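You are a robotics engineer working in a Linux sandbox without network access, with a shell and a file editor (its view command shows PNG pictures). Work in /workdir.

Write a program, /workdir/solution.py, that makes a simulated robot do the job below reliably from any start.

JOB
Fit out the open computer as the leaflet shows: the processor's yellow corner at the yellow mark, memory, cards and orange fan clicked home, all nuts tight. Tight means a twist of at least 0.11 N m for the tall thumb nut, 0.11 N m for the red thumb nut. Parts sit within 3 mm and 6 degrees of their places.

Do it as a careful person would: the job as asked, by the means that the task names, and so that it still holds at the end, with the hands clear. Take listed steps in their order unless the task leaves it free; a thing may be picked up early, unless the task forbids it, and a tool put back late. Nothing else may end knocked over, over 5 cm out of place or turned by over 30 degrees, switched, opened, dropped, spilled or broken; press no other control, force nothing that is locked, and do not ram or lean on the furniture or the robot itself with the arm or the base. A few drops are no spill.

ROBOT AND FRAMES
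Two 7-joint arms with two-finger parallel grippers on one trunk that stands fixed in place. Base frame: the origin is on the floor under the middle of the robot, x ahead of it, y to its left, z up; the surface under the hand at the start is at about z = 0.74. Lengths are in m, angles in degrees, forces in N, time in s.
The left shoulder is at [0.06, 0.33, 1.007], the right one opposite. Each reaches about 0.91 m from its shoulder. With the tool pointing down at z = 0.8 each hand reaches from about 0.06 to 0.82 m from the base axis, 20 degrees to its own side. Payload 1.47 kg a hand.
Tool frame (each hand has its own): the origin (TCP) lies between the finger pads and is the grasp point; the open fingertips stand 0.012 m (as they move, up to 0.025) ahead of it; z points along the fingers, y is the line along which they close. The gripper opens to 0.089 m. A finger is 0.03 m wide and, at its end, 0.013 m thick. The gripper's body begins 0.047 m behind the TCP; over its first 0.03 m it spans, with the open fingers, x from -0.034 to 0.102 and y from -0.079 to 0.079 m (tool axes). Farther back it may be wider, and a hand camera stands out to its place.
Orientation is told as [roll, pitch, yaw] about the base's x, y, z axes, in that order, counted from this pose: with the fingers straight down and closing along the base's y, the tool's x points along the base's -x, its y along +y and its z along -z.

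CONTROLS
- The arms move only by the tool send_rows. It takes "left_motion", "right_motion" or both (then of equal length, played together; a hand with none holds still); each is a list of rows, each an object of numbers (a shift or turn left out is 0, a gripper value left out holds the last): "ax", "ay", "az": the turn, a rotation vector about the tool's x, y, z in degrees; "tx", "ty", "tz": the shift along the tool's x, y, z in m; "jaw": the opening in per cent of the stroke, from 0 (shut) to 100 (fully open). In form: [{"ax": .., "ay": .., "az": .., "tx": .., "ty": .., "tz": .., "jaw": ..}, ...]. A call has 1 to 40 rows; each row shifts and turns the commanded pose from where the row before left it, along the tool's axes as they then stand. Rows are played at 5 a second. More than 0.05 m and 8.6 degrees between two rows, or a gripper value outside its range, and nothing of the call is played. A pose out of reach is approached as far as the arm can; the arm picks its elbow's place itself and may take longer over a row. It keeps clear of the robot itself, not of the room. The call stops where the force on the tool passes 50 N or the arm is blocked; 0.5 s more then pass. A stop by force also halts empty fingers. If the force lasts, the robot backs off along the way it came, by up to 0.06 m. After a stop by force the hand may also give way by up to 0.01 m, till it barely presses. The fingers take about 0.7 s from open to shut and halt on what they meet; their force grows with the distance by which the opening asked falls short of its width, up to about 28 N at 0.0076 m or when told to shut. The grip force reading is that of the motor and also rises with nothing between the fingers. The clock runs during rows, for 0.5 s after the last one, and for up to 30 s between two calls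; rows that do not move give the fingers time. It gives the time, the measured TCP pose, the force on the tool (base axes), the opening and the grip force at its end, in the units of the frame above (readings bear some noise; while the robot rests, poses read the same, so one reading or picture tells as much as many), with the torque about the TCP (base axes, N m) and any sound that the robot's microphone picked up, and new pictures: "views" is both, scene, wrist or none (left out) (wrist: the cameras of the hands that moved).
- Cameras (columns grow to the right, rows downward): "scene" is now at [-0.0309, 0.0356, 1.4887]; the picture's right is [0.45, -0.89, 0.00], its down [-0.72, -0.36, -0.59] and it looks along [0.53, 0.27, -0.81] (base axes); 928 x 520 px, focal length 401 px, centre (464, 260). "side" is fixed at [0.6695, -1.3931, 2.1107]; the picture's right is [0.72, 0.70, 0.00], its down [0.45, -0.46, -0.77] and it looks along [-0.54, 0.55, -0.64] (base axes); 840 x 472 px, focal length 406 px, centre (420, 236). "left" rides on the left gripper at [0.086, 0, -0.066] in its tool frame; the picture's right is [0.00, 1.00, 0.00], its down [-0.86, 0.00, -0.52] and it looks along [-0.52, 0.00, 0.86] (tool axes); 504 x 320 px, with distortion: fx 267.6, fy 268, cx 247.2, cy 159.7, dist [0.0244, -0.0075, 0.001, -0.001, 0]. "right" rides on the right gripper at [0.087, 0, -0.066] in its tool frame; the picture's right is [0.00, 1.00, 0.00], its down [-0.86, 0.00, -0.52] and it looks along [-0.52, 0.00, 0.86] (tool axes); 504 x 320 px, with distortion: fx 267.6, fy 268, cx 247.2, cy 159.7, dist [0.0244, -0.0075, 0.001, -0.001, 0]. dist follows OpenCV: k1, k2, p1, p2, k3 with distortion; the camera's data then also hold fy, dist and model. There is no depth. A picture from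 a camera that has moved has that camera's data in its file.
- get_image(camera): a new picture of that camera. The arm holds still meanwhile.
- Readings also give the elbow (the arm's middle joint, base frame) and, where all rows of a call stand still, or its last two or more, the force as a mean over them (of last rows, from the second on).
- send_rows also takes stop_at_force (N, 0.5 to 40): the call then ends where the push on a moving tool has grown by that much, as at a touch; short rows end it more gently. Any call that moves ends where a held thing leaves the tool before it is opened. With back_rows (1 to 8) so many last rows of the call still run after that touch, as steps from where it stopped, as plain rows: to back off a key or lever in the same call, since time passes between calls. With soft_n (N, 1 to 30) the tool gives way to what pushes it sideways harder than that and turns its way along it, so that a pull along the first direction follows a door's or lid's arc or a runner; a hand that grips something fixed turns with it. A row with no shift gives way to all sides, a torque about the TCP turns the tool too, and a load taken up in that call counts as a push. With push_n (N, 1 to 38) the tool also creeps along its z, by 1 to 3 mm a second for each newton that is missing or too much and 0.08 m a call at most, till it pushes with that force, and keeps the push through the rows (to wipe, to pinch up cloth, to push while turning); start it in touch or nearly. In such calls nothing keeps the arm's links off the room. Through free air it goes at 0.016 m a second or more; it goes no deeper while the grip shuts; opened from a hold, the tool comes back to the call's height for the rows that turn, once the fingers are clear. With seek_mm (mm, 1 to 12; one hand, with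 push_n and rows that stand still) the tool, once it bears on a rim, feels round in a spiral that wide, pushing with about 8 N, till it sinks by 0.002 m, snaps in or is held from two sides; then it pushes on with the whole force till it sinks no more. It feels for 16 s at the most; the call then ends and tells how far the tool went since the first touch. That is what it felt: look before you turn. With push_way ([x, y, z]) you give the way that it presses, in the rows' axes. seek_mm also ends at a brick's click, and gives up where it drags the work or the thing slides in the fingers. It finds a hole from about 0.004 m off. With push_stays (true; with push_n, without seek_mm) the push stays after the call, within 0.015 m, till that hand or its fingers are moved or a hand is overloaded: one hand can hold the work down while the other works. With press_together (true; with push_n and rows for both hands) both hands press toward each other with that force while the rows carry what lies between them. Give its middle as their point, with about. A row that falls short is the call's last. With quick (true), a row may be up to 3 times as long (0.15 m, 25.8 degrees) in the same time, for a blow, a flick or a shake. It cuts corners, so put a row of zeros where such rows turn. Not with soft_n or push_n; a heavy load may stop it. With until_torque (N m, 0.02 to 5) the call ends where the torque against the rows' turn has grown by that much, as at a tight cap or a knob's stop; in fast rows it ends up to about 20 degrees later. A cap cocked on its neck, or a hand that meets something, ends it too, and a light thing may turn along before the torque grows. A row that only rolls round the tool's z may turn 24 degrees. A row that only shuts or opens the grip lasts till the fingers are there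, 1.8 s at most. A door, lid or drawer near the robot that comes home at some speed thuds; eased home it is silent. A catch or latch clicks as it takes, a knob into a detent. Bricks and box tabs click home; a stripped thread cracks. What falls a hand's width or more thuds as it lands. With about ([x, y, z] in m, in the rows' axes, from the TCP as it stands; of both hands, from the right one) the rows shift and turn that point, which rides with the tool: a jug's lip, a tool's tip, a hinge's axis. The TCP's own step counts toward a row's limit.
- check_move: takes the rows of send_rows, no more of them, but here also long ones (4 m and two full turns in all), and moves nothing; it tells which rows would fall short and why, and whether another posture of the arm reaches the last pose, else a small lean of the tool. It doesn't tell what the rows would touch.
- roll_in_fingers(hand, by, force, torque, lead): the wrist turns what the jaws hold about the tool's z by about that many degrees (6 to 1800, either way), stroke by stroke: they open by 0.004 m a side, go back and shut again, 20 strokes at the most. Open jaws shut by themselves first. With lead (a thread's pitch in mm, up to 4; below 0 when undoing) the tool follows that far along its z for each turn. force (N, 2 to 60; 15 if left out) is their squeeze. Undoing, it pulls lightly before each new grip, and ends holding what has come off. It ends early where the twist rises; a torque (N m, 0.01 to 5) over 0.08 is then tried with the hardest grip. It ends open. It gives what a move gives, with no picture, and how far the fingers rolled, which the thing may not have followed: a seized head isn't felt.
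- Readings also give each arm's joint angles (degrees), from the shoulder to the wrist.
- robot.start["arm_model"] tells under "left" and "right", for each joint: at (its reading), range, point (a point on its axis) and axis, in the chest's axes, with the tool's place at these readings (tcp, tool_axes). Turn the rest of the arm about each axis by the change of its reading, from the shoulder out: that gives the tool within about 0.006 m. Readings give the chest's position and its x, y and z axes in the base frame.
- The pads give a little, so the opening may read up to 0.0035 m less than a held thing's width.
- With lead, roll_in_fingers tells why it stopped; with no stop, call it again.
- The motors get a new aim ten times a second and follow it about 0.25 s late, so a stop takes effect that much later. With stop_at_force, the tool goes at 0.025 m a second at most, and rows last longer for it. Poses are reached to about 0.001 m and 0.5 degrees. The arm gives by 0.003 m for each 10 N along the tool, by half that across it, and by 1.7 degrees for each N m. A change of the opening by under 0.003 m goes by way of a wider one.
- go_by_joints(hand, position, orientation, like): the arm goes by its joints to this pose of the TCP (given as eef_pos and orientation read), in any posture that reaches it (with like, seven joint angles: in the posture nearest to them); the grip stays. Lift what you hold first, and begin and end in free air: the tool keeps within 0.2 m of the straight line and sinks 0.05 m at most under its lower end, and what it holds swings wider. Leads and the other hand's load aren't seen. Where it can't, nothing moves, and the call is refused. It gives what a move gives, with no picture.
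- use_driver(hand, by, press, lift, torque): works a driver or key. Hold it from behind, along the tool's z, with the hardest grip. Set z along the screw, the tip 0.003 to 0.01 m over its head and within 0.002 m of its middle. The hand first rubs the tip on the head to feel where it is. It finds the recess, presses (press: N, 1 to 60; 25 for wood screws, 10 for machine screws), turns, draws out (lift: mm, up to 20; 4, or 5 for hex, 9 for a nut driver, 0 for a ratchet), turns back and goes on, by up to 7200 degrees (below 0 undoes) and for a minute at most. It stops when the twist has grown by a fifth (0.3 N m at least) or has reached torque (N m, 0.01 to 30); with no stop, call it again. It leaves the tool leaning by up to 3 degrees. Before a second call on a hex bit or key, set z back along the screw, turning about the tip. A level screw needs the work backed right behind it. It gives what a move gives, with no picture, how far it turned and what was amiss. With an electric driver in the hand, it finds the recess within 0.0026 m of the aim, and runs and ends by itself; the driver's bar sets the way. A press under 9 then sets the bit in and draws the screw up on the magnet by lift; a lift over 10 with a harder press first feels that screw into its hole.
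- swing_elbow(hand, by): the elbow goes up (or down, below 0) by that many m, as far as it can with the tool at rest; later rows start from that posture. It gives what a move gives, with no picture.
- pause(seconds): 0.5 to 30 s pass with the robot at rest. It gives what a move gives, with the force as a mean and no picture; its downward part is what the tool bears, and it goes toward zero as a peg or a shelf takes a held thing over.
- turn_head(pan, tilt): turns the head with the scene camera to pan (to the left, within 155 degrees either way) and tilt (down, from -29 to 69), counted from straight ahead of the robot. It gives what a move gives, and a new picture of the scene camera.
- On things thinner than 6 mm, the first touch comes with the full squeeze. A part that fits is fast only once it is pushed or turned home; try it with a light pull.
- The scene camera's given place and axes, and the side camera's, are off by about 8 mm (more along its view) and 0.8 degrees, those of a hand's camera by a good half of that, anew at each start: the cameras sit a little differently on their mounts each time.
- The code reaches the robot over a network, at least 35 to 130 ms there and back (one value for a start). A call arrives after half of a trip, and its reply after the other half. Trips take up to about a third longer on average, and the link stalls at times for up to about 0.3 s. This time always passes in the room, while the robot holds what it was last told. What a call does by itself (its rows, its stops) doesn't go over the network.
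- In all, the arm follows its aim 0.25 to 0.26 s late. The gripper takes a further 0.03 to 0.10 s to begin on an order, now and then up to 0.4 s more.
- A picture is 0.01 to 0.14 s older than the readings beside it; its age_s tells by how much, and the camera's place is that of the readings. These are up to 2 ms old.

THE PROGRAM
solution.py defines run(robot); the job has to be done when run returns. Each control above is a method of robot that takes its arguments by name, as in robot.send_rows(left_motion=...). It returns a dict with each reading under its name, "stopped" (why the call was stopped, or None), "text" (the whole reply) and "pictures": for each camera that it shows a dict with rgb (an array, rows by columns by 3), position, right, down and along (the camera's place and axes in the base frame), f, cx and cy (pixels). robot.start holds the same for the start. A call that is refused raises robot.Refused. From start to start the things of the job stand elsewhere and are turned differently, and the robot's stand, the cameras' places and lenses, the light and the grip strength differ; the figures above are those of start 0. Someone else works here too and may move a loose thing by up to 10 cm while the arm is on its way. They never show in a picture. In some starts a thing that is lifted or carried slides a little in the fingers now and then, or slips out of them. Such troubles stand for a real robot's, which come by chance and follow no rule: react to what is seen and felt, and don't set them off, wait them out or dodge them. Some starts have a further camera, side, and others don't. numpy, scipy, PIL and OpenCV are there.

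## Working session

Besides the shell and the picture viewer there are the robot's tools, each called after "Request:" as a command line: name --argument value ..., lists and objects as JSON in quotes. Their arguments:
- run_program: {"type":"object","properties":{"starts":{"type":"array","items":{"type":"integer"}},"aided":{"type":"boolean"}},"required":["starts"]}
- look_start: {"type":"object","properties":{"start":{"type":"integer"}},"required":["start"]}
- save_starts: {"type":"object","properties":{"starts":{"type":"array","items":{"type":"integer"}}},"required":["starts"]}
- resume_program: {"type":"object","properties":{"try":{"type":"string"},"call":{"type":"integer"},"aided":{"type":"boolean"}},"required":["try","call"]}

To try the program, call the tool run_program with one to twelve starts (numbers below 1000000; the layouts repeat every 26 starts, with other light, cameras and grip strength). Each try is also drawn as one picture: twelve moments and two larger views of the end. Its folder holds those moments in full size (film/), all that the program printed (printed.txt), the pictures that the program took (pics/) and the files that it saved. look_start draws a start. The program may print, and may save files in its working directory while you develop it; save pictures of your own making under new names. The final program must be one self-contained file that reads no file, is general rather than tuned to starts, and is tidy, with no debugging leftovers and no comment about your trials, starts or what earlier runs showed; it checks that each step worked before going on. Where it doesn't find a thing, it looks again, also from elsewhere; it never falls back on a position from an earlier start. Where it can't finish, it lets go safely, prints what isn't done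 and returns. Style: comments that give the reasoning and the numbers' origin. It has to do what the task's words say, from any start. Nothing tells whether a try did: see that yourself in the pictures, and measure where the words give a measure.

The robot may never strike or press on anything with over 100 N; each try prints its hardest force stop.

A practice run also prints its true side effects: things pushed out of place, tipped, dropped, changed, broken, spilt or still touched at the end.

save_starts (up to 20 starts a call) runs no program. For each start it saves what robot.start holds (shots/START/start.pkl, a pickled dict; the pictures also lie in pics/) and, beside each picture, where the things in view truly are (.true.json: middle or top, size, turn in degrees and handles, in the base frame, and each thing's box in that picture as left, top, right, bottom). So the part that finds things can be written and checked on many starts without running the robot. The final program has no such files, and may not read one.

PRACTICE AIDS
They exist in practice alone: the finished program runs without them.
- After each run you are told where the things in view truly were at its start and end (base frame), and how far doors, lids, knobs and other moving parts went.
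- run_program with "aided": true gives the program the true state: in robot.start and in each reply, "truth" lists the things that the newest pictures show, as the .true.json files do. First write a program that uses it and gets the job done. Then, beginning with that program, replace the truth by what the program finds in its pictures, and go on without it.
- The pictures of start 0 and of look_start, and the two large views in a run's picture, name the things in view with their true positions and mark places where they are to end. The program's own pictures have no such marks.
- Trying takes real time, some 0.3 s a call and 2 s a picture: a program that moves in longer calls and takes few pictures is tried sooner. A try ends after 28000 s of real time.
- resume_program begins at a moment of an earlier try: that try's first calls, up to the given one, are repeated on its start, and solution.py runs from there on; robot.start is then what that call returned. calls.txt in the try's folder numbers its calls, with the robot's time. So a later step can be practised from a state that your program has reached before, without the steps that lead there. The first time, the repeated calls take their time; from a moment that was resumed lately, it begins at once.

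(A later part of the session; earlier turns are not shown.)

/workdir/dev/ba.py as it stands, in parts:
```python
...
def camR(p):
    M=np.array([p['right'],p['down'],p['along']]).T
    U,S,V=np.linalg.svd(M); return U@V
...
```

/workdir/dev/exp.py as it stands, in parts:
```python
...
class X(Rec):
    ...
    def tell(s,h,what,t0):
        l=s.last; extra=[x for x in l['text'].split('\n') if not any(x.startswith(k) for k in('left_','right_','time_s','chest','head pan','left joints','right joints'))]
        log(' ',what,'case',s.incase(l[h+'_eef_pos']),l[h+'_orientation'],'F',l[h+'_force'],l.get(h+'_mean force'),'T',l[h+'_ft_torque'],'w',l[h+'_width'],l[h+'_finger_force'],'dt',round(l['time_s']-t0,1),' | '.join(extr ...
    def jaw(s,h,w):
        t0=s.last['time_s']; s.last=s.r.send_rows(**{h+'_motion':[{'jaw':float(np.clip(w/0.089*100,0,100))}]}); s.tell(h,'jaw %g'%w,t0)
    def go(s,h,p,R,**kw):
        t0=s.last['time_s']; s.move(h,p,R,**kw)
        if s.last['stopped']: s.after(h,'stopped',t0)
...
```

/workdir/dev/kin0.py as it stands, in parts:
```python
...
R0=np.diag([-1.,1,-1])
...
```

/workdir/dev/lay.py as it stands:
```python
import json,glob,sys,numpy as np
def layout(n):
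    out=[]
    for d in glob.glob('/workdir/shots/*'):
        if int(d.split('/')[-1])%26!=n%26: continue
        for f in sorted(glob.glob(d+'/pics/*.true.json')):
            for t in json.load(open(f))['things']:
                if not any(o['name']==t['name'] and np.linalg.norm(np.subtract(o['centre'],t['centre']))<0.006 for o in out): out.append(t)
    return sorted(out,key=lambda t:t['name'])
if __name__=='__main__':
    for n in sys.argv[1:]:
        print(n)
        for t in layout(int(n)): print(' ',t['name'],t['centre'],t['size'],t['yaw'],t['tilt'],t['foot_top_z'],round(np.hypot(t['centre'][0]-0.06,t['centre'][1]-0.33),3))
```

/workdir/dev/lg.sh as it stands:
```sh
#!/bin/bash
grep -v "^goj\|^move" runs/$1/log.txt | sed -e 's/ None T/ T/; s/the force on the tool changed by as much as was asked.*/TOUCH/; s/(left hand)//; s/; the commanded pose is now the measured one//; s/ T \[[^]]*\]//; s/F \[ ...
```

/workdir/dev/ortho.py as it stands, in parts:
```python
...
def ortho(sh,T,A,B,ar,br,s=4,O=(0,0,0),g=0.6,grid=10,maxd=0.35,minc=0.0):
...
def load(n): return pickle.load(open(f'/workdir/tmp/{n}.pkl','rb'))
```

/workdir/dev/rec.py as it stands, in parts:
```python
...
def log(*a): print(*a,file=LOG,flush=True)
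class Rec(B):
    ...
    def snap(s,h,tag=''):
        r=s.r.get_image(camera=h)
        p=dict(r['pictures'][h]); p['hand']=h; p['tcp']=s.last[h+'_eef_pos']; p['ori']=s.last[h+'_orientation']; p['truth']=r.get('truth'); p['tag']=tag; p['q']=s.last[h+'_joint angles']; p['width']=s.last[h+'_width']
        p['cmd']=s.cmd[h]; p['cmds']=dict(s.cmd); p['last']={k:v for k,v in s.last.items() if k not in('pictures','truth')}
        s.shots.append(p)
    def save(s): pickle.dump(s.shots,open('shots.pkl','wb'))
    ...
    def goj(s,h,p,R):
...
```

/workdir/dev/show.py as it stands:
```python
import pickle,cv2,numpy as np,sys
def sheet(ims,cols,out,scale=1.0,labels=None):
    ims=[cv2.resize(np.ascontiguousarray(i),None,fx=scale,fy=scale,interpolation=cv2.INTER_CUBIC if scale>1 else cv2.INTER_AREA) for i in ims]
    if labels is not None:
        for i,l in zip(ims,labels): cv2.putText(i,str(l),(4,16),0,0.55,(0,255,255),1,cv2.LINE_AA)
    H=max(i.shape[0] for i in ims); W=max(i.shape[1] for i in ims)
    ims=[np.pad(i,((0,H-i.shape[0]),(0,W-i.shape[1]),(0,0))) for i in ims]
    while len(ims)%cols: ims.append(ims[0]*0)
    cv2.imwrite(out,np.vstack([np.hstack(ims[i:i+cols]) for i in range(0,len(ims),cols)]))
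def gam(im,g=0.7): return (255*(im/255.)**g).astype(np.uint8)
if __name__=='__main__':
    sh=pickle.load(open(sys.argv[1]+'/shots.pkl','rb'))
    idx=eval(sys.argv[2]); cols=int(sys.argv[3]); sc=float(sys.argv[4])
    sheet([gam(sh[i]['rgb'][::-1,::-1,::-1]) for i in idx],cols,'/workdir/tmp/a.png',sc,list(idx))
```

Request:
run_program --starts '[0,1,2,4,5,7,10,12,15,17,18,21]' --aided true

```text
start 0: the program ran to its end; ended at 88 s after 51 calls; force stops 0; side effects: none; picture: runs/016_start0/film.png
truly, at the start (base frame, m): open computer case middle [0.466, 0.351, 0.787], turned -88.0 degrees; processor middle [0.58, -0.043, 0.754], turned 142.0 degrees; heat sink middle [0.534, 0.127, 0.757], turned -2.0 degrees; disk drive middle [0.556, 0.63, 0.787], turned -90.0 degrees; disk drive middle [0.598, 0.63, 0.787], turned -90.0 degrees; disk drive middle [0.64, 0.629, 0.787], turned -90.0 degrees; case fan middle [0.421, 0.118, 0.77], turned -3.0 degrees; case fan middle [0.338, 0.039, 0.77], turned 56.0 degrees; power supply middle [0.446, -0.008, 0.781], turned 91.0 degrees; tall thumb nut middle [0.645, 0.259, 0.763], turned 115.0 degrees; tall thumb nut middle [0.609, 0.07, 0.763], turned 130.0 degrees; orange fan middle [0.554, 0.005, 0.749], turned -106.0 degrees; memory stick middle [0.388, 0.631, 0.768], turned 0.0 degrees; memory stick middle [0.43, 0.631, 0.768], turned 0.0 degrees; graphics card middle [0.508, 0.638, 0.784], turned -91.0 degrees; network card middle [0.473, 0.739, 0.749], turned 58.0 degrees
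truly, at the end (base frame, m): open computer case middle [0.466, 0.351, 0.787], turned -88.0 degrees; processor middle [0.58, -0.043, 0.754], turned 142.0 degrees; heat sink middle [0.534, 0.127, 0.757], turned -2.0 degrees; disk drive middle [0.556, 0.63, 0.787], turned -90.0 degrees; disk drive middle [0.598, 0.63, 0.787], turned -90.0 degrees; disk drive middle [0.64, 0.629, 0.787], turned -90.0 degrees; clamp bar middle [0.326, 0.658, 0.745], turned -90.0 degrees; case fan middle [0.421, 0.118, 0.77], turned -3.0 degrees; case fan middle [0.338, 0.039, 0.77], turned 56.0 degrees; power supply middle [0.446, -0.008, 0.781], turned 91.0 degrees; tall thumb nut middle [0.645, 0.259, 0.763], turned 115.0 degrees; tall thumb nut middle [0.609, 0.07, 0.763], turned 130.0 degrees; orange fan middle [0.554, 0.005, 0.749], turned -106.0 degrees; memory stick middle [0.388, 0.631, 0.768], turned 0.0 degrees; memory stick middle [0.43, 0.631, 0.768], turned 0.0 degrees; graphics card middle [0.508, 0.638, 0.784], turned -91.0 degrees

start 1: the program ran to its end; ended at 87 s after 53 calls; force stops 0; side effects: none; picture: runs/016_start1/film.png
truly, at the start (base frame, m): open computer case middle [0.526, 0.3, 0.787], turned -92.0 degrees; processor middle [0.678, -0.01, 0.748], turned 95.0 degrees; heat sink middle [0.553, 0.072, 0.757], turned 12.0 degrees; disk drive middle [0.608, 0.58, 0.787], turned -91.0 degrees; disk drive middle [0.65, 0.579, 0.787], turned -91.0 degrees; disk drive middle [0.692, 0.578, 0.787], turned -91.0 degrees; clamp bar middle [0.383, 0.603, 0.745], turned -90.0 degrees; case fan middle [0.412, 0.088, 0.77], turned -72.0 degrees; case fan middle [0.426, -0.021, 0.77], turned -74.0 degrees; power supply middle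 [0.527, -0.096, 0.781], turned 98.0 degrees; tall thumb nut middle [0.664, 0.092, 0.763], turned 115.0 degrees; tall thumb nut middle [0.666, 0.041, 0.763], turned 26.0 degrees; orange fan middle [0.612, -0.05, 0.749], turned -94.0 degrees; memory stick middle [0.44, 0.584, 0.768], turned -1.0 degrees; memory stick middle [0.482, 0.583, 0.768], turned -1.0 degrees; graphics card middle [0.582, 0.707, 0.748], turned 180.0 degrees
truly, at the end (base frame, m): open computer case middle [0.526, 0.3, 0.787], turned -92.0 degrees; processor middle [0.678, -0.01, 0.748], turned 95.0 degrees; heat sink middle [0.553, 0.072, 0.757], turned 12.0 degrees; disk drive middle [0.608, 0.58, 0.787], turned -91.0 degrees; disk drive middle [0.65, 0.579, 0.787], turned -91.0 degrees; disk drive middle [0.692, 0.578, 0.787], turned -91.0 degrees; clamp bar middle [0.383, 0.603, 0.745], turned -90.0 degrees; case fan middle [0.412, 0.088, 0.77], turned -72.0 degrees; case fan middle [0.426, -0.021, 0.77], turned -74.0 degrees; power supply middle [0.527, -0.096, 0.781], turned 98.0 degrees; tall thumb nut middle [0.664, 0.092, 0.763], turned 115.0 degrees; tall thumb nut middle [0.666, 0.041, 0.763], turned 26.0 degrees; orange fan middle [0.612, -0.05, 0.749], turned -94.0 degrees; memory stick middle [0.44, 0.584, 0.768], turned -1.0 degrees; memory stick middle [0.482, 0.583, 0.768], turned -1.0 degrees; graphics card middle [0.582, 0.707, 0.748], turned 180.0 degrees

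start 2: the program ran to its end; ended at 88 s after 54 calls; force stops 0; side effects: none; picture: runs/016_start2/film.png
truly, at the start (base frame, m): open computer case middle [0.57, 0.279, 0.787], turned -90.0 degrees; processor middle [0.657, -0.027, 0.761], turned 115.0 degrees; heat sink middle [0.623, 0.063, 0.757], turned -4.0 degrees; disk drive middle [0.672, 0.597, 0.787], turned -85.0 degrees; disk drive middle [0.713, 0.6, 0.787], turned -85.0 degrees; disk drive middle [0.755, 0.604, 0.787], turned -85.0 degrees; clamp bar middle [0.435, 0.585, 0.745], turned 96.0 degrees; case fan middle [0.442, 0.06, 0.77], turned 24.0 degrees; case fan middle [0.52, 0.026, 0.77], turned -6.0 degrees; power supply middle [0.461, -0.07, 0.781], turned 96.0 degrees; tall thumb nut middle [0.748, 0.131, 0.773], turned 35.0 degrees; tall thumb nut middle [0.877, -0.01, 0.763], turned 26.0 degrees; orange fan middle [0.63, -0.031, 0.749], turned -137.0 degrees; memory stick middle [0.504, 0.584, 0.768], turned 5.0 degrees; memory stick middle [0.546, 0.587, 0.768], turned 5.0 degrees; graphics card middle [0.622, 0.601, 0.784], turned -85.0 degrees
truly, at the end (base frame, m): open computer case middle [0.57, 0.279, 0.787], turned -90.0 degrees; processor middle [0.657, -0.027, 0.761], turned 115.0 degrees; heat sink middle [0.623, 0.063, 0.757], turned -4.0 degrees; disk drive middle [0.672, 0.597, 0.787], turned -85.0 degrees; disk drive middle [0.713, 0.6, 0.787], turned -85.0 degrees; disk drive middle [0.755, 0.604, 0.787], turned -85.0 degrees; case fan middle [0.442, 0.06, 0.77], turned 24.0 degrees; case fan middle [0.52, 0.026, 0.77], turned -6.0 degrees; power supply middle [0.461, -0.07, 0.781], turned 96.0 degrees; tall thumb nut middle [0.748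, 0.131, 0.773], turned 35.0 degrees; tall thumb nut middle [0.877, -0.01, 0.763], turned 26.0 degrees; orange fan middle [0.63, -0.031, 0.749], turned -137.0 degrees; memory stick middle [0.546, 0.587, 0.768], turned 5.0 degrees; graphics card middle [0.622, 0.601, 0.784], turned -85.0 degrees; network card middle [0.58, 0.603, 0.784], turned -85.0 degrees; red thumb nut middle [0.872, 0.132, 0.75], turned 122.0 degrees

start 4: the program ran to its end; ended at 84 s after 55 calls; force stops 0; side effects: none; picture: runs/016_start4/film.png
truly, at the start (base frame, m): open computer case middle [0.464, 0.252, 0.787], turned -95.0 degrees; processor middle [0.584, -0.115, 0.754], turned -171.0 degrees; heat sink middle [0.537, 0.02, 0.757], turned -9.0 degrees; disk drive middle [0.561, 0.546, 0.787], turned -95.0 degrees; disk drive middle [0.603, 0.543, 0.787], turned -95.0 degrees; disk drive middle [0.645, 0.539, 0.787], turned -95.0 degrees; clamp bar middle [0.334, 0.557, 0.745], turned -101.0 degrees; case fan middle [0.355, 0.019, 0.77], turned -81.0 degrees; case fan middle [0.342, -0.04, 0.77], turned -93.0 degrees; power supply middle [0.448, -0.147, 0.781], turned -66.0 degrees; tall thumb nut middle [0.644, 0.141, 0.763], turned 72.0 degrees; tall thumb nut middle [0.646, -0.021, 0.773], turned 85.0 degrees; orange fan middle [0.563, -0.075, 0.749], turned -86.0 degrees; memory stick middle [0.394, 0.56, 0.768], turned -5.0 degrees; memory stick middle [0.436, 0.557, 0.768], turned -5.0 degrees; graphics card middle [0.564, 0.674, 0.748], turned -162.0 degrees
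truly, at the end (base frame, m): open computer case middle [0.464, 0.252, 0.787], turned -95.0 degrees; processor middle [0.584, -0.115, 0.754], turned -171.0 degrees; heat sink middle [0.537, 0.02, 0.757], turned -9.0 degrees; disk drive middle [0.561, 0.546, 0.787], turned -95.0 degrees; disk drive middle [0.603, 0.543, 0.787], turned -95.0 degrees; disk drive middle [0.645, 0.539, 0.787], turned -95.0 degrees; case fan middle [0.355, 0.019, 0.77], turned -81.0 degrees; case fan middle [0.342, -0.04, 0.77], turned -93.0 degrees; power supply middle [0.448, -0.147, 0.781], turned -66.0 degrees; tall thumb nut middle [0.644, 0.141, 0.763], turned 72.0 degrees; tall thumb nut middle [0.646, -0.021, 0.773], turned 85.0 degrees; orange fan middle [0.563, -0.075, 0.749], turned -86.0 degrees; graphics card middle [0.564, 0.674, 0.748], turned -162.0 degrees; red thumb nut middle [0.775, 0.071, 0.75], turned -143.0 degrees; red thumb nut middle [0.729, -0.074, 0.75], turned -44.0 degrees; peg board middle [0.665, -0.02, 0.749], turned -90.0 degrees

start 5: the program ran to its end; ended at 87 s after 56 calls; force stops 0; side effects: none; picture: runs/016_start5/film.png
truly, at the start (base frame, m): open computer case middle [0.425, 0.289, 0.787], turned -90.0 degrees; processor middle [0.65, -0.079, 0.749], turned -162.0 degrees; heat sink middle [0.446, -0.007, 0.757], turned 0.0 degrees; disk drive middle [0.525, 0.623, 0.787], turned -89.0 degrees; disk drive middle [0.567, 0.624, 0.787], turned -89.0 degrees; disk drive middle [0.609, 0.625, 0.787], turned -89.0 degrees; clamp bar middle [0.283, 0.571, 0.745], turned -92.0 degrees; case fan middle [0.284, 0.025, 0.77], turned -8.0 degrees; case fan middle [0.371, 0.091, 0.77], turned 100.0 degrees;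 power supply middle [0.376, -0.073, 0.781], turned -1.0 degrees; tall thumb nut middle [0.495, 0.091, 0.763], turned -96.0 degrees; tall thumb nut middle [0.709, 0.138, 0.763], turned -37.0 degrees; orange fan middle [0.523, -0.098, 0.749], turned 120.0 degrees; memory stick middle [0.357, 0.619, 0.768], turned 1.0 degrees; memory stick middle [0.399, 0.62, 0.768], turned 1.0 degrees; graphics card middle [0.476, 0.629, 0.784], turned -89.0 degrees
truly, at the end (base frame, m): open computer case middle [0.425, 0.289, 0.787], turned -90.0 degrees; processor middle [0.65, -0.079, 0.749], turned -162.0 degrees; heat sink middle [0.446, -0.007, 0.757], turned 0.0 degrees; disk drive middle [0.525, 0.623, 0.787], turned -89.0 degrees; disk drive middle [0.567, 0.624, 0.787], turned -89.0 degrees; disk drive middle [0.609, 0.625, 0.787], turned -89.0 degrees; clamp bar middle [0.283, 0.571, 0.745], turned -92.0 degrees; case fan middle [0.284, 0.025, 0.77], turned -8.0 degrees; case fan middle [0.371, 0.091, 0.77], turned 100.0 degrees; power supply middle [0.376, -0.073, 0.781], turned -1.0 degrees; tall thumb nut middle [0.495, 0.091, 0.763], turned -96.0 degrees; tall thumb nut middle [0.709, 0.138, 0.763], turned -37.0 degrees; orange fan middle [0.523, -0.098, 0.749], turned 120.0 degrees; memory stick middle [0.357, 0.619, 0.768], turned 1.0 degrees; memory stick middle [0.399, 0.62, 0.768], turned 1.0 degrees; graphics card middle [0.476, 0.629, 0.784], turned -89.0 degrees

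start 7: the program ran to its end; ended at 80 s after 53 calls; force stops 0; side effects: none; picture: runs/016_start7/film.png
truly, at the start (base frame, m): open computer case middle [0.516, 0.259, 0.787], turned -86.0 degrees; processor middle [0.806, -0.097, 0.742], turned 139.0 degrees; heat sink middle [0.564, 0.003, 0.757], turned -6.0 degrees; disk drive middle [0.603, 0.544, 0.787], turned -88.0 degrees; disk drive middle [0.645, 0.546, 0.787], turned -88.0 degrees; disk drive middle [0.687, 0.547, 0.787], turned -88.0 degrees; clamp bar middle [0.389, 0.594, 0.745], turned -89.0 degrees; case fan middle [0.413, 0.017, 0.77], turned 44.0 degrees; case fan middle [0.401, -0.058, 0.77], turned -96.0 degrees; power supply middle [0.493, -0.151, 0.781], turned 70.0 degrees; tall thumb nut middle [0.701, 0.154, 0.763], turned -23.0 degrees; tall thumb nut middle [0.896, 0.082, 0.763], turned -168.0 degrees; orange fan middle [0.592, -0.105, 0.749], turned -75.0 degrees; memory stick middle [0.435, 0.539, 0.768], turned 2.0 degrees; memory stick middle [0.477, 0.54, 0.768], turned 2.0 degrees; graphics card middle [0.554, 0.55, 0.784], turned -88.0 degrees
truly, at the end (base frame, m): open computer case middle [0.516, 0.259, 0.787], turned -86.0 degrees; processor middle [0.806, -0.097, 0.742], turned 139.0 degrees; heat sink middle [0.564, 0.003, 0.757], turned -6.0 degrees; disk drive middle [0.603, 0.544, 0.787], turned -88.0 degrees; disk drive middle [0.645, 0.546, 0.787], turned -88.0 degrees; disk drive middle [0.687, 0.547, 0.787], turned -88.0 degrees; case fan middle [0.413, 0.017, 0.77], turned 44.0 degrees; case fan middle [0.401, -0.058, 0.77], turned -96.0 degrees; power supply middle [0.493, -0.151, 0.781], turned 70.0 degrees; tall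 thumb nut middle [0.701, 0.154, 0.763], turned -23.0 degrees; tall thumb nut middle [0.896, 0.082, 0.763], turned -168.0 degrees; orange fan middle [0.592, -0.105, 0.749], turned -75.0 degrees; graphics card middle [0.554, 0.55, 0.784], turned -88.0 degrees; network card middle [0.512, 0.555, 0.784], turned -88.0 degrees; red thumb nut middle [0.824, 0.075, 0.75], turned -46.0 degrees; red thumb nut middle [0.769, -0.023, 0.75], turned -139.0 degrees

start 10: the program ran to its end; ended at 88 s after 54 calls; force stops 0; side effects: none; picture: runs/016_start10/film.png
truly, at the start (base frame, m): open computer case middle [0.434, 0.297, 0.787], turned -90.0 degrees; processor middle [0.651, -0.063, 0.748], turned -180.0 degrees; heat sink middle [0.735, 0.009, 0.757], turned 2.0 degrees; disk drive middle [0.515, 0.567, 0.787], turned -91.0 degrees; disk drive middle [0.557, 0.567, 0.787], turned -91.0 degrees; disk drive middle [0.599, 0.566, 0.787], turned -91.0 degrees; clamp bar middle [0.28, 0.548, 0.745], turned -83.0 degrees; case fan middle [0.456, 0.07, 0.77], turned 139.0 degrees; case fan middle [0.341, 0.033, 0.77], turned -113.0 degrees; power supply middle [0.355, -0.04, 0.781], turned -8.0 degrees; tall thumb nut middle [0.615, 0.12, 0.773], turned -90.0 degrees; tall thumb nut middle [0.543, 0.029, 0.763], turned -175.0 degrees; orange fan middle [0.507, -0.037, 0.749], turned -99.0 degrees; memory stick middle [0.347, 0.569, 0.768], turned -1.0 degrees; memory stick middle [0.389, 0.569, 0.768], turned -1.0 degrees; graphics card middle [0.503, 0.663, 0.755], turned 1.0 degrees
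truly, at the end (base frame, m): open computer case middle [0.434, 0.297, 0.787], turned -90.0 degrees; processor middle [0.651, -0.063, 0.748], turned -180.0 degrees; heat sink middle [0.735, 0.009, 0.757], turned 2.0 degrees; disk drive middle [0.515, 0.567, 0.787], turned -91.0 degrees; disk drive middle [0.557, 0.567, 0.787], turned -91.0 degrees; disk drive middle [0.599, 0.566, 0.787], turned -91.0 degrees; case fan middle [0.456, 0.07, 0.77], turned 139.0 degrees; case fan middle [0.341, 0.033, 0.77], turned -113.0 degrees; power supply middle [0.355, -0.04, 0.781], turned -8.0 degrees; tall thumb nut middle [0.615, 0.12, 0.773], turned -90.0 degrees; tall thumb nut middle [0.543, 0.029, 0.763], turned -175.0 degrees; orange fan middle [0.507, -0.037, 0.749], turned -99.0 degrees; graphics card middle [0.503, 0.663, 0.755], turned 1.0 degrees; network card middle [0.451, 0.568, 0.764], turned -62.0 degrees; red thumb nut middle [0.55, 0.091, 0.75], turned 143.0 degrees; red thumb nut middle [0.615, -0.006, 0.76], turned -90.0 degrees

start 12: the program ran to its end; ended at 85 s after 51 calls; force stops 0; side effects: none; picture: runs/016_start12/film.png
truly, at the start (base frame, m): open computer case middle [0.516, 0.297, 0.787], turned -96.0 degrees; processor middle [0.71, -0.101, 0.742], turned 180.0 degrees; heat sink middle [0.85, 0.075, 0.757], turned 82.0 degrees; disk drive middle [0.618, 0.585, 0.787], turned -94.0 degrees; disk drive middle [0.66, 0.582, 0.787], turned -94.0 degrees; disk drive middle [0.702, 0.578, 0.787], turned -94.0 degrees; clamp bar middle [0.393, 0.585, 0.745], turned -81.0 degrees; case fan middle [0.409, 0.081, 0.77], turned -102.0 degrees; case fan middle [0.489, 0.082, 0.77], turned -85.0 degrees; power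 supply middle [0.432, -0.055, 0.781], turned -163.0 degrees; tall thumb nut middle [0.706, 0.129, 0.773], turned -138.0 degrees; tall thumb nut middle [0.575, 0.081, 0.763], turned 26.0 degrees; orange fan middle [0.584, -0.011, 0.749], turned -134.0 degrees; memory stick middle [0.451, 0.598, 0.768], turned -4.0 degrees; memory stick middle [0.493, 0.595, 0.768], turned -4.0 degrees; graphics card middle [0.57, 0.596, 0.784], turned -94.0 degrees
truly, at the end (base frame, m): open computer case middle [0.516, 0.297, 0.787], turned -96.0 degrees; processor middle [0.71, -0.101, 0.742], turned 180.0 degrees; heat sink middle [0.85, 0.075, 0.757], turned 82.0 degrees; disk drive middle [0.618, 0.585, 0.787], turned -94.0 degrees; disk drive middle [0.66, 0.582, 0.787], turned -94.0 degrees; disk drive middle [0.702, 0.578, 0.787], turned -94.0 degrees; case fan middle [0.409, 0.081, 0.77], turned -102.0 degrees; case fan middle [0.489, 0.082, 0.77], turned -85.0 degrees; power supply middle [0.432, -0.055, 0.781], turned -163.0 degrees; tall thumb nut middle [0.706, 0.129, 0.773], turned -138.0 degrees; tall thumb nut middle [0.575, 0.081, 0.763], turned 26.0 degrees; orange fan middle [0.584, -0.011, 0.749], turned -134.0 degrees; graphics card middle [0.57, 0.596, 0.784], turned -94.0 degrees; network card middle [0.529, 0.605, 0.784], turned -94.0 degrees; red thumb nut middle [0.624, 0.088, 0.75], turned -47.0 degrees; red thumb nut middle [0.823, -0.044, 0.75], turned -111.0 degrees

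start 15: the program ran to its end; ended at 86 s after 55 calls; force stops 0; side effects: none; picture: runs/016_start15/film.png
truly, at the start (base frame, m): open computer case middle [0.461, 0.251, 0.787], turned -87.0 degrees; processor middle [0.539, -0.095, 0.761], turned 46.0 degrees; heat sink middle [0.559, -0.005, 0.757], turned -163.0 degrees; disk drive middle [0.555, 0.545, 0.787], turned -89.0 degrees; disk drive middle [0.597, 0.545, 0.787], turned -89.0 degrees; disk drive middle [0.639, 0.546, 0.787], turned -89.0 degrees; clamp bar middle [0.338, 0.502, 0.745], turned -84.0 degrees; case fan middle [0.448, -0.029, 0.77], turned -95.0 degrees; case fan middle [0.423, 0.018, 0.77], turned -92.0 degrees; power supply middle [0.402, -0.147, 0.781], turned -64.0 degrees; tall thumb nut middle [0.644, 0.241, 0.763], turned -40.0 degrees; tall thumb nut middle [0.717, -0.074, 0.763], turned 119.0 degrees; orange fan middle [0.513, -0.103, 0.749], turned -171.0 degrees; memory stick middle [0.387, 0.542, 0.768], turned 1.0 degrees; memory stick middle [0.429, 0.542, 0.768], turned 1.0 degrees; graphics card middle [0.529, 0.681, 0.748], turned 160.0 degrees
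truly, at the end (base frame, m): open computer case middle [0.461, 0.251, 0.787], turned -87.0 degrees; processor middle [0.539, -0.095, 0.761], turned 46.0 degrees; heat sink middle [0.559, -0.005, 0.757], turned -163.0 degrees; disk drive middle [0.555, 0.545, 0.787], turned -89.0 degrees; disk drive middle [0.597, 0.545, 0.787], turned -89.0 degrees; disk drive middle [0.639, 0.546, 0.787], turned -89.0 degrees; case fan middle [0.448, -0.029, 0.77], turned -95.0 degrees; case fan middle [0.423, 0.018, 0.77], turned -92.0 degrees; power supply middle [0.402, -0.147, 0.781], turned -64.0 degrees; tall thumb nut middle [0.644, 0.241, 0.763], turned -40.0 degrees; tall thumb nut middle [0.717, -0.074, 0.763], turned 119.0 degrees; orange fan middle [0.513, -0.103, 0.749], turned -171.0 degrees; network card middle [0.464, 0.556, 0.784], turned -89.0 degrees; red thumb nut middle [0.722, 0.074, 0.75], turned 40.0 degrees; red thumb nut middle [0.665, -0.056, 0.76], turned -90.0 degrees; peg board middle [0.665, -0.02, 0.749], turned -90.0 degrees

start 17: the program ran to its end; ended at 92 s after 54 calls; force stops 0; side effects: none; picture: runs/016_start17/film.png
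truly, at the start (base frame, m): open computer case middle [0.57, 0.284, 0.787], turned -91.0 degrees; processor middle [0.721, -0.071, 0.748], turned 160.0 degrees; heat sink middle [0.607, 0.052, 0.757], turned -16.0 degrees; disk drive middle [0.669, 0.58, 0.787], turned -89.0 degrees; disk drive middle [0.711, 0.581, 0.787], turned -89.0 degrees; disk drive middle [0.753, 0.581, 0.787], turned -89.0 degrees; clamp bar middle [0.434, 0.544, 0.745], turned 96.0 degrees; case fan middle [0.48, 0.071, 0.77], turned -97.0 degrees; case fan middle [0.483, 0.024, 0.77], turned -91.0 degrees; power supply middle [0.499, -0.084, 0.781], turned -100.0 degrees; tall thumb nut middle [0.76, 0.209, 0.763], turned -42.0 degrees; tall thumb nut middle [0.706, 0.025, 0.763], turned 49.0 degrees; orange fan middle [0.648, -0.054, 0.749], turned -111.0 degrees; memory stick middle [0.501, 0.578, 0.768], turned 1.0 degrees; memory stick middle [0.543, 0.579, 0.768], turned 1.0 degrees; graphics card middle [0.674, 0.72, 0.748], turned 151.0 degrees
truly, at the end (base frame, m): open computer case middle [0.57, 0.284, 0.787], turned -91.0 degrees; processor middle [0.721, -0.071, 0.748], turned 160.0 degrees; heat sink middle [0.607, 0.052, 0.757], turned -16.0 degrees; disk drive middle [0.669, 0.58, 0.787], turned -89.0 degrees; disk drive middle [0.711, 0.581, 0.787], turned -89.0 degrees; disk drive middle [0.753, 0.581, 0.787], turned -89.0 degrees; case fan middle [0.48, 0.071, 0.77], turned -97.0 degrees; case fan middle [0.483, 0.024, 0.77], turned -91.0 degrees; power supply middle [0.499, -0.084, 0.781], turned -100.0 degrees; tall thumb nut middle [0.76, 0.209, 0.763], turned -42.0 degrees; tall thumb nut middle [0.706, 0.025, 0.763], turned 49.0 degrees; orange fan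 middle [0.648, -0.054, 0.749], turned -111.0 degrees; memory stick middle [0.501, 0.578, 0.768], turned 1.0 degrees; memory stick middle [0.543, 0.579, 0.768], turned 1.0 degrees; graphics card middle [0.674, 0.72, 0.748], turned 151.0 degrees; network card middle [0.494, 0.723, 0.748], turned 13.0 degrees

start 18: the program ran to its end; ended at 87 s after 53 calls; force stops 0; side effects: none; picture: runs/016_start18/film.png
truly, at the start (base frame, m): open computer case middle [0.445, 0.284, 0.787], turned 90.0 degrees; processor middle [0.724, -0.05, 0.742], turned -35.0 degrees; heat sink middle [0.486, 0.051, 0.757], turned 17.0 degrees; disk drive middle [0.555, 0.559, 0.787], turned -94.0 degrees; disk drive middle [0.597, 0.556, 0.787], turned -94.0 degrees; disk drive middle [0.639, 0.553, 0.787], turned -94.0 degrees; clamp bar middle [0.553, 0.728, 0.745], turned -151.0 degrees; case fan middle [0.336, 0.084, 0.77], turned 89.0 degrees; case fan middle [0.333, 0.016, 0.77], turned -163.0 degrees; power supply middle [0.421, -0.095, 0.781], turned -79.0 degrees; tall thumb nut middle [0.616, 0.166, 0.763], turned -115.0 degrees; tall thumb nut middle [0.796, 0.141, 0.763], turned 77.0 degrees; orange fan middle [0.586, -0.046, 0.749], turned -81.0 degrees; memory stick middle [0.388, 0.569, 0.768], turned -4.0 degrees; memory stick middle [0.43, 0.567, 0.768], turned -4.0 degrees; graphics card middle [0.528, 0.661, 0.753], turned 176.0 degrees
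truly, at the end (base frame, m): open computer case middle [0.445, 0.284, 0.787], turned 90.0 degrees; processor middle [0.724, -0.05, 0.742], turned -35.0 degrees; heat sink middle [0.486, 0.051, 0.757], turned 17.0 degrees; disk drive middle [0.555, 0.559, 0.787], turned -94.0 degrees; disk drive middle [0.597, 0.556, 0.787], turned -94.0 degrees; disk drive middle [0.639, 0.553, 0.787], turned -94.0 degrees; case fan middle [0.336, 0.084, 0.77], turned 89.0 degrees; case fan middle [0.333, 0.016, 0.77], turned -163.0 degrees; power supply middle [0.421, -0.095, 0.781], turned -79.0 degrees; tall thumb nut middle [0.616, 0.166, 0.763], turned -115.0 degrees; tall thumb nut middle [0.796, 0.141, 0.763], turned 77.0 degrees; orange fan middle [0.586, -0.046, 0.749], turned -81.0 degrees; graphics card middle [0.528, 0.661, 0.753], turned 176.0 degrees; red thumb nut middle [0.643, 0.086, 0.76], turned 38.0 degrees; red thumb nut middle [0.661, 0.02, 0.76], turned 45.0 degrees; peg board middle [0.665, 0.03, 0.749], turned -90.0 degrees

start 21: the program ran to its end; ended at 90 s after 59 calls; force stops 0; side effects: none; picture: runs/016_start21/film.png
truly, at the start (base frame, m): open computer case middle [0.463, 0.237, 0.787], turned -91.0 degrees; processor middle [0.654, -0.169, 0.742], turned 136.0 degrees; heat sink middle [0.566, -0.012, 0.757], turned 95.0 degrees; disk drive middle [0.568, 0.545, 0.787], turned -89.0 degrees; disk drive middle [0.61, 0.546, 0.787], turned -89.0 degrees; disk drive middle [0.652, 0.546, 0.787], turned -89.0 degrees; clamp bar middle [0.354, 0.534, 0.745], turned -88.0 degrees; case fan middle [0.373, 0.006, 0.77], turned -92.0 degrees; case fan middle [0.475, 0.005, 0.77], turned 152.0 degrees; power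 supply middle [0.389, -0.159, 0.781], turned -101.0 degrees; tall thumb nut middle [0.64, 0.208, 0.763], turned 124.0 degrees; tall thumb nut middle [0.761, -0.027, 0.763], turned 52.0 degrees; orange fan middle [0.54, -0.12, 0.749], turned 92.0 degrees; memory stick middle [0.4, 0.543, 0.768], turned 1.0 degrees; memory stick middle [0.442, 0.543, 0.768], turned 1.0 degrees; graphics card middle [0.519, 0.552, 0.784], turned -89.0 degrees
truly, at the end (base frame, m): open computer case middle [0.463, 0.237, 0.787], turned -91.0 degrees; processor middle [0.654, -0.169, 0.742], turned 136.0 degrees; heat sink middle [0.566, -0.012, 0.757], turned 95.0 degrees; disk drive middle [0.568, 0.545, 0.787], turned -89.0 degrees; disk drive middle [0.61, 0.546, 0.787], turned -89.0 degrees; disk drive middle [0.652, 0.546, 0.787], turned -89.0 degrees; case fan middle [0.373, 0.006, 0.77], turned -92.0 degrees; case fan middle [0.475, 0.005, 0.77], turned 152.0 degrees; power supply middle [0.389, -0.159, 0.781], turned -101.0 degrees; tall thumb nut middle [0.64, 0.208, 0.763], turned 124.0 degrees; tall thumb nut middle [0.761, -0.027, 0.763], turned 52.0 degrees; orange fan middle [0.54, -0.12, 0.749], turned 92.0 degrees; graphics card middle [0.519, 0.552, 0.784], turned -89.0 degrees; network card middle [0.561, 0.664, 0.745], turned -158.0 degrees; red thumb nut middle [0.715, 0.009, 0.751], turned 88.0 degrees; red thumb nut middle [0.776, -0.107, 0.75], turned 77.0 degrees
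```

```bash
cd /workdir
cat > dev/mos.py <<'E'
import sys; sys.path.insert(0,'/workdir/dev')
from ortho import *
from ba import camR
from show import sheet
ims=[]
for n in sys.argv[2:]:
    sh=pickle.load(open(f'/workdir/runs/{sys.argv[1]}_start{n}/shots.pkl','rb'))
    for p in sh: p['R']=camR(p); p['P']=np.array(p['position'])
    print(n,len(sh),{t:sum(p['tag']==t for p in sh) for t in dict.fromkeys(p['tag'] for p in sh)})
    im=ortho([p for p in sh if p['hand']=='left'],np.eye(4),(0,-1,0),(1,0,0),(-900,280),(180,1000),s=0.75,O=(0,0,745),grid=100,maxd=0.6,g=0.7)
    ims.append(im)
sheet(ims,2,'/workdir/tmp/a.png',1,sys.argv[2:])
E
python dev/mos.py 016 2 7 10 17 18 21
```

```text
2 23 {'high': 3, 'case': 7, 'left': 5, 'right': 5, 'rcase': 1, 'rright': 2}
7 23 {'high': 3, 'case': 7, 'left': 5, 'right': 5, 'rcase': 1, 'rright': 2}
10 23 {'high': 3, 'case': 7, 'left': 4, 'right': 5, 'rcase': 2, 'rright': 2}
17 23 {'high': 3, 'case': 7, 'left': 5, 'right': 5, 'rcase': 1, 'rright': 2}
18 23 {'high': 3, 'case': 7, 'left': 4, 'right': 5, 'rcase': 2, 'rright': 2}
21 26 {'high': 3, 'case': 7, 'left': 5, 'right': 5, 'rcase': 4, 'rright': 2}/workdir/dev/ortho.py:18: RuntimeWarning: invalid value encountered in divide
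  m=np.take_along_axis(L,np.maximum((cnt-1)//2,0)[None,...,None].repeat(3,-1),0)[0]/2+np.take_along_axis(L,np.minimum(cnt//2,len(L)-1)[None,...,None].repeat(3,-1),0)[0]/2
```

View /workdir/tmp/a.png

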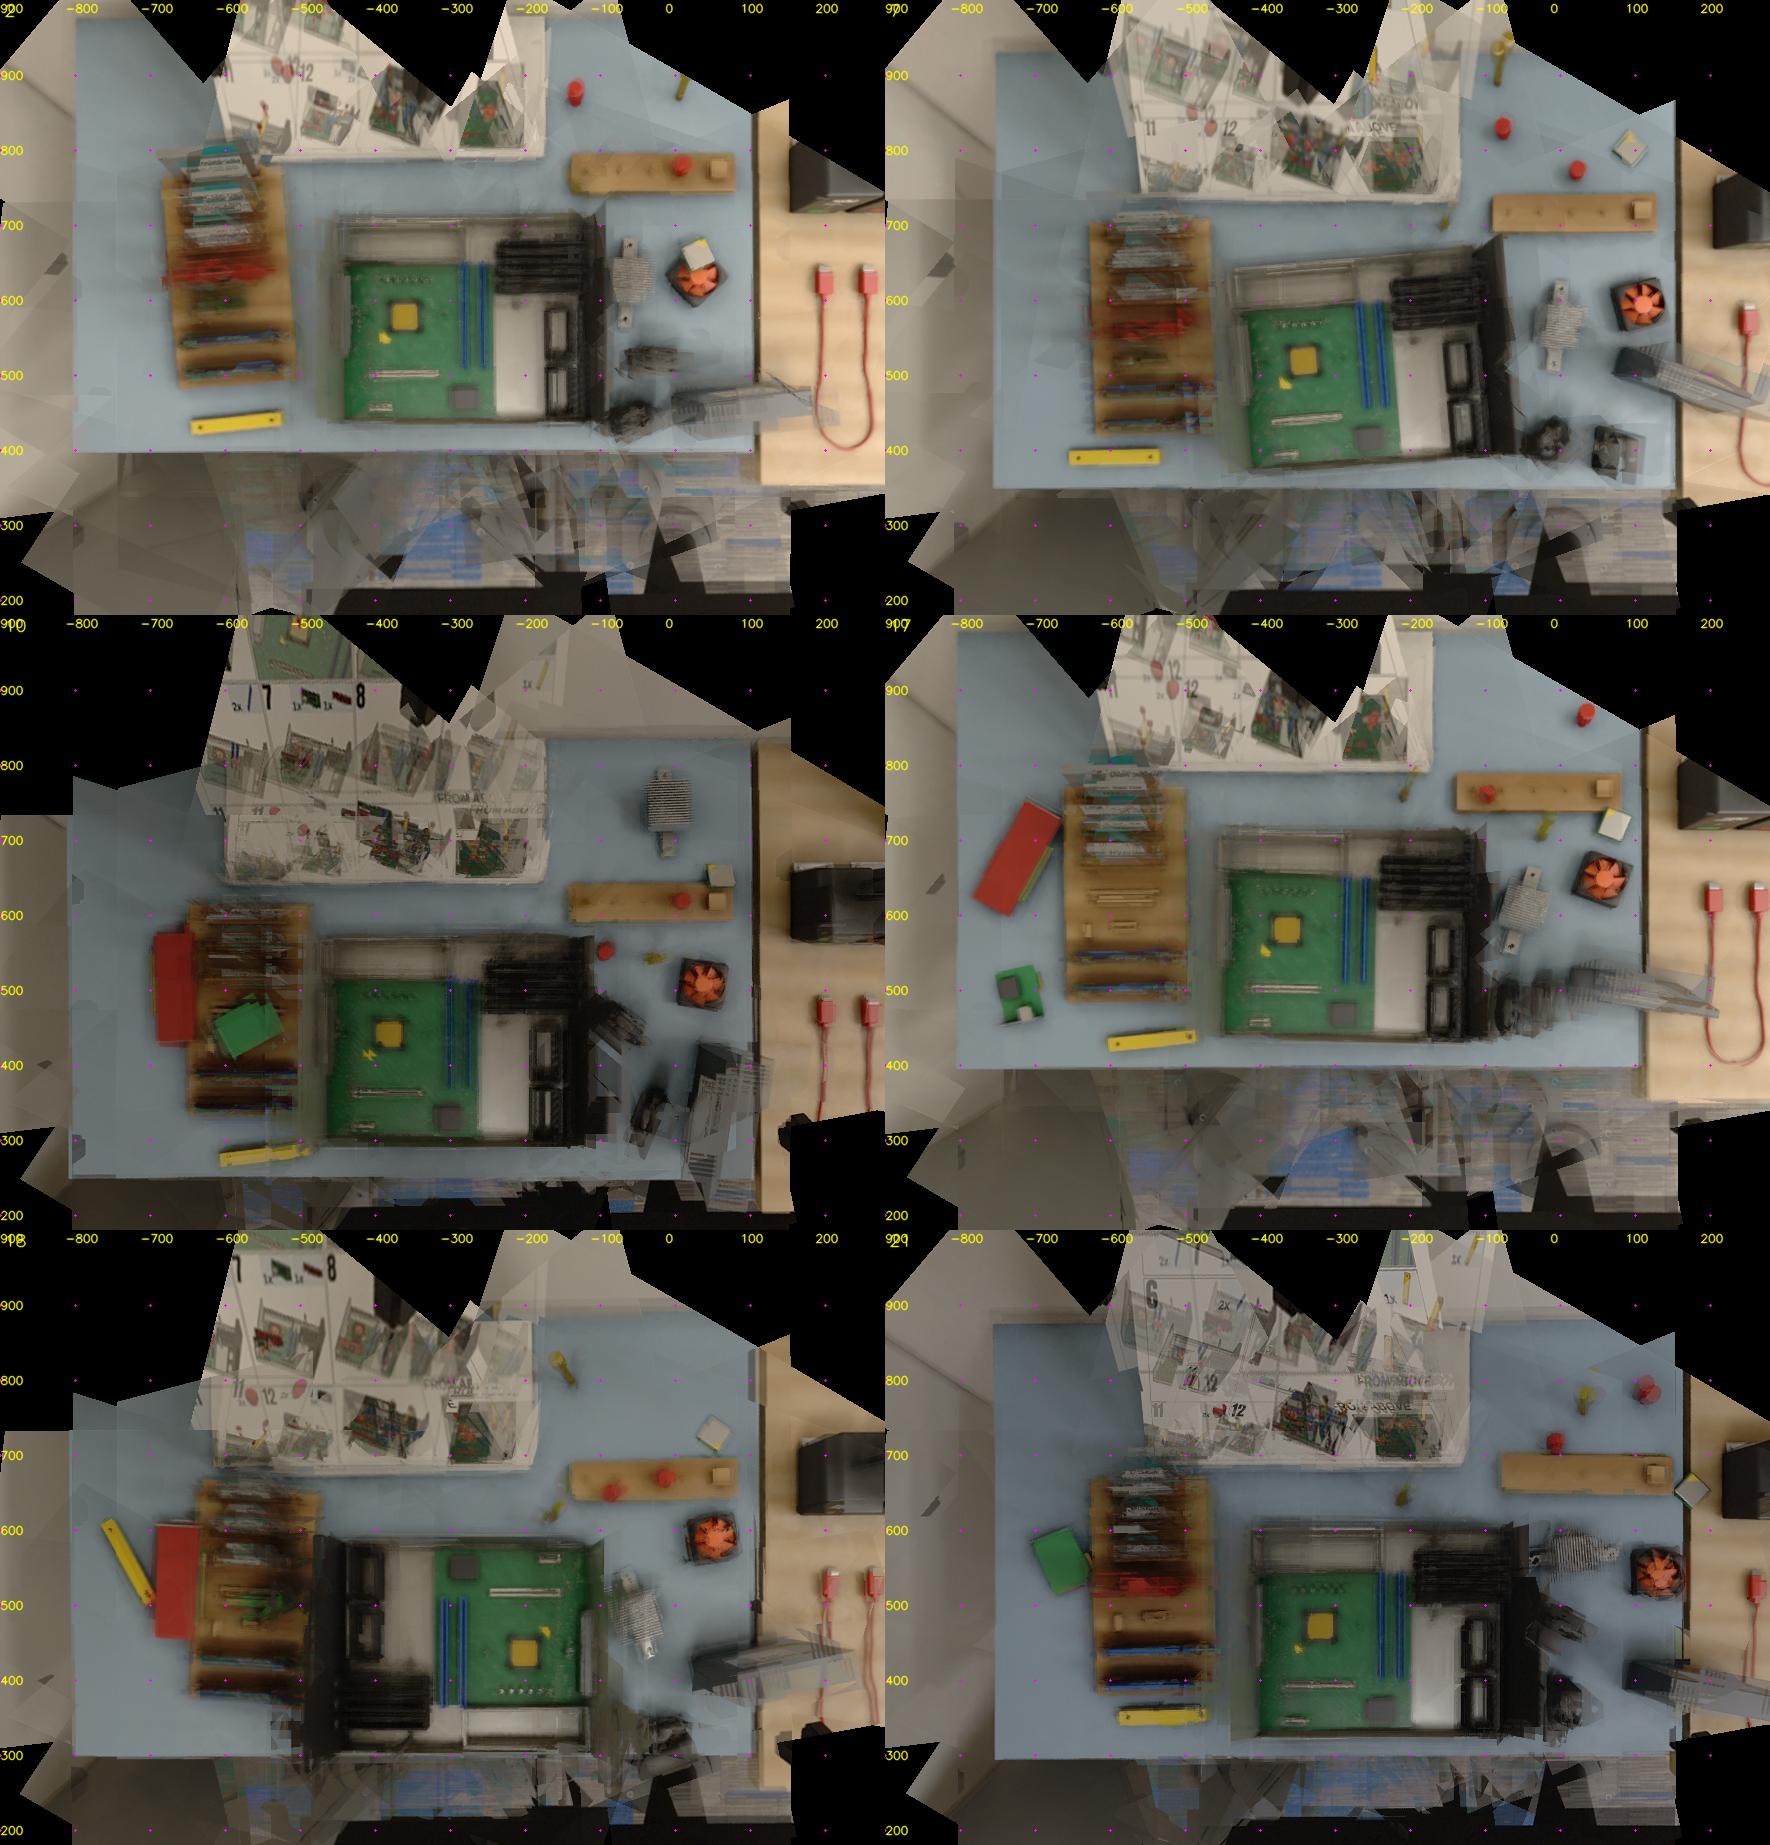

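```bash
cd /workdir
cat > solution.py <<'E'
import sys; sys.path.insert(0,'/workdir/dev')
from exp import *
def run(robot):
    b=X(robot)
    def fr(z,x):
        z=np.array(z,float);z/=np.linalg.norm(z);x=np.array(x,float);x-=z*(x@z);x/=np.linalg.norm(x); return np.array([x,np.cross(z,x),z]).T
    C=np.array([0.45,0.0,1.02])
    b.goj('right',[0.35,-0.3,1.08],[0,0,90])
    def test(name,Rl,Rr,wl,wr,off=(0,0,0)):
        log('==',name)
        b.goj('right',[0.35,-0.3,1.08],[0,0,90])
        if not b.goj('left',C,Rl): return
        b.jaw('left',wl); b.jaw('right',wr)
        if not b.goj('right',C+off-Rr[:,2]*0.16,Rr): return
        r=robot.check_move(right_motion=[{'tz':0.005}]*34); log(r['text'][:700], [k for k in r])
        b.go('right',C+off-Rr[:,2]*0.09,Rr); b.go('right',C+off-Rr[:,2]*0.0,Rr,step=0.005,stop_at_force=3)
        log('gap',(C+off-np.array(b.last['right_eef_pos']))@Rr[:,2]); b.tell('right','in',0); b.snap('left'); b.snap('right')
        b.cmd['right']=(np.array(b.last['right_eef_pos']),Rr); b.go('right',C+off-Rr[:,2]*0.16,Rr)
    s=np.sqrt(.5)
    test('perp, left camera away',fr([0,-s,-s],[0,s,-s]),fr([0,s,-s],[1,0,0]),0.06,0.02)
    test('perp, both close along x',fr([0,-s,-s],[0,-s,s]) if 0 else fr([0,-s,-s],[0,s,-s]),fr([0,s,-s],[0,-s,-s]),0.008,0.02)
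    test('facing crossed',fr([0,-1,0],[0,0,1]),fr([0,1,0],[1,0,0]),0.05,0.05)
    b.save()
E
```

```text
(no output)
```

Request:
run_program --starts '[9]' --aided true

```text
start 9: the program ran to its end; ended at 56 s after 34 calls; force stops 0; side effects: none; picture: runs/017_start9/film.png
truly, at the start (base frame, m): open computer case middle [0.514, 0.287, 0.787], turned -84.0 degrees; processor middle [0.655, -0.022, 0.742], turned -168.0 degrees; heat sink middle [0.592, 0.045, 0.757], turned -3.0 degrees; disk drive middle [0.62, 0.585, 0.787], turned -93.0 degrees; disk drive middle [0.662, 0.583, 0.787], turned -93.0 degrees; disk drive middle [0.704, 0.581, 0.787], turned -93.0 degrees; clamp bar middle [0.388, 0.628, 0.745], turned -101.0 degrees; case fan middle [0.457, 0.076, 0.77], turned -98.0 degrees; case fan middle [0.412, 0.022, 0.77], turned -87.0 degrees; power supply middle [0.446, -0.075, 0.781], turned 146.0 degrees; tall thumb nut middle [0.714, 0.067, 0.763], turned -153.0 degrees; tall thumb nut middle [0.807, 0.046, 0.773], turned -159.0 degrees; orange fan middle [0.602, -0.045, 0.749], turned -61.0 degrees; memory stick middle [0.452, 0.594, 0.768], turned -3.0 degrees; memory stick middle [0.494, 0.592, 0.768], turned -3.0 degrees; graphics card middle [0.572, 0.596, 0.784], turned -93.0 degrees
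truly, at the end (base frame, m): open computer case middle [0.514, 0.287, 0.787], turned -84.0 degrees; processor middle [0.655, -0.022, 0.742], turned -168.0 degrees; heat sink middle [0.592, 0.045, 0.757], turned -3.0 degrees; disk drive middle [0.62, 0.585, 0.787], turned -93.0 degrees; disk drive middle [0.662, 0.583, 0.787], turned -93.0 degrees; disk drive middle [0.704, 0.581, 0.787], turned -93.0 degrees; clamp bar middle [0.388, 0.628, 0.745], turned -101.0 degrees; case fan middle [0.457, 0.076, 0.77], turned -98.0 degrees; case fan middle [0.412, 0.022, 0.77], turned -87.0 degrees; power supply middle [0.446, -0.075, 0.781], turned 146.0 degrees; tall thumb nut middle [0.714, 0.067, 0.763], turned -153.0 degrees; tall thumb nut middle [0.807, 0.046, 0.773], turned -159.0 degrees; orange fan middle [0.602, -0.045, 0.749], turned -61.0 degrees; memory stick middle [0.452, 0.594, 0.768], turned -3.0 degrees; memory stick middle [0.494, 0.592, 0.768], turned -3.0 degrees; graphics card middle [0.572, 0.596, 0.784], turned -93.0 degrees
solution.py:12: UserWarning: Gimbal lock detected. Setting third angle to zero since it is not possible to uniquely determine all angles.
  if not b.goj('left',C,Rl): return
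/workdir/dev/rec.py:47: UserWarning: Gimbal lock detected. Setting third angle to zero since it is not possible to uniquely determine all angles.
  s.cmd[h]=(p,R); s.rep('goj',h,t0)
```

```bash
cd /workdir; dev/lg.sh 017_start9 800 | grep -v "jaw 0"
```

```text
== perp, left camera away
every row is in reach ['stopped', 'text', 'every row is in reach', 'truth', 'pictures']
  stopped case [283.8 -92.7 284.7] [-45.4, -0.1, 179.7] F [-0.4, -0.6, 0.5] w 0.0198 0.5 dt 4.6 stopped in row 19 (right hand): TOUCH
gap 0.006788225099390805
  in case [283.8 -92.7 284.7] [-45.4, -0.1, 179.7] F [-0.4, -0.6, 0.5] w 0.0198 0.5 dt 19.4 stopped in row 19 (right hand): TOUCH
== perp, both close along x
every row is in reach ['stopped', 'text', 'every row is in reach', 'truth', 'pictures']
  stopped case [304.9 -96.5 306. ] [0.1, -45.0, 90.0] F [-0.3, -1.1, 0.4] w 0.0198 0.1 dt 3.2 stopped in row 13 (right hand): TOUCH
gap 0.03698168465605645
  in case [304.9 -96.5 306. ] [0.1, -45.0, 90.0] F [-0.3, -1.1, 0.4] w 0.0198 0.1 dt 33.3 stopped in row 13 (right hand): TOUCH
== facing crossed
every row is in reach ['stopped', 'text', 'every row is in reach', 'truth', 'pictures']
gap -0.0014
  in case [277.4 -92.8 280.7] [-90.0, -0.1, -179.8] F [0.4, 0.1, 0.7] w 0.0494 0.0 dt 53.7 
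```

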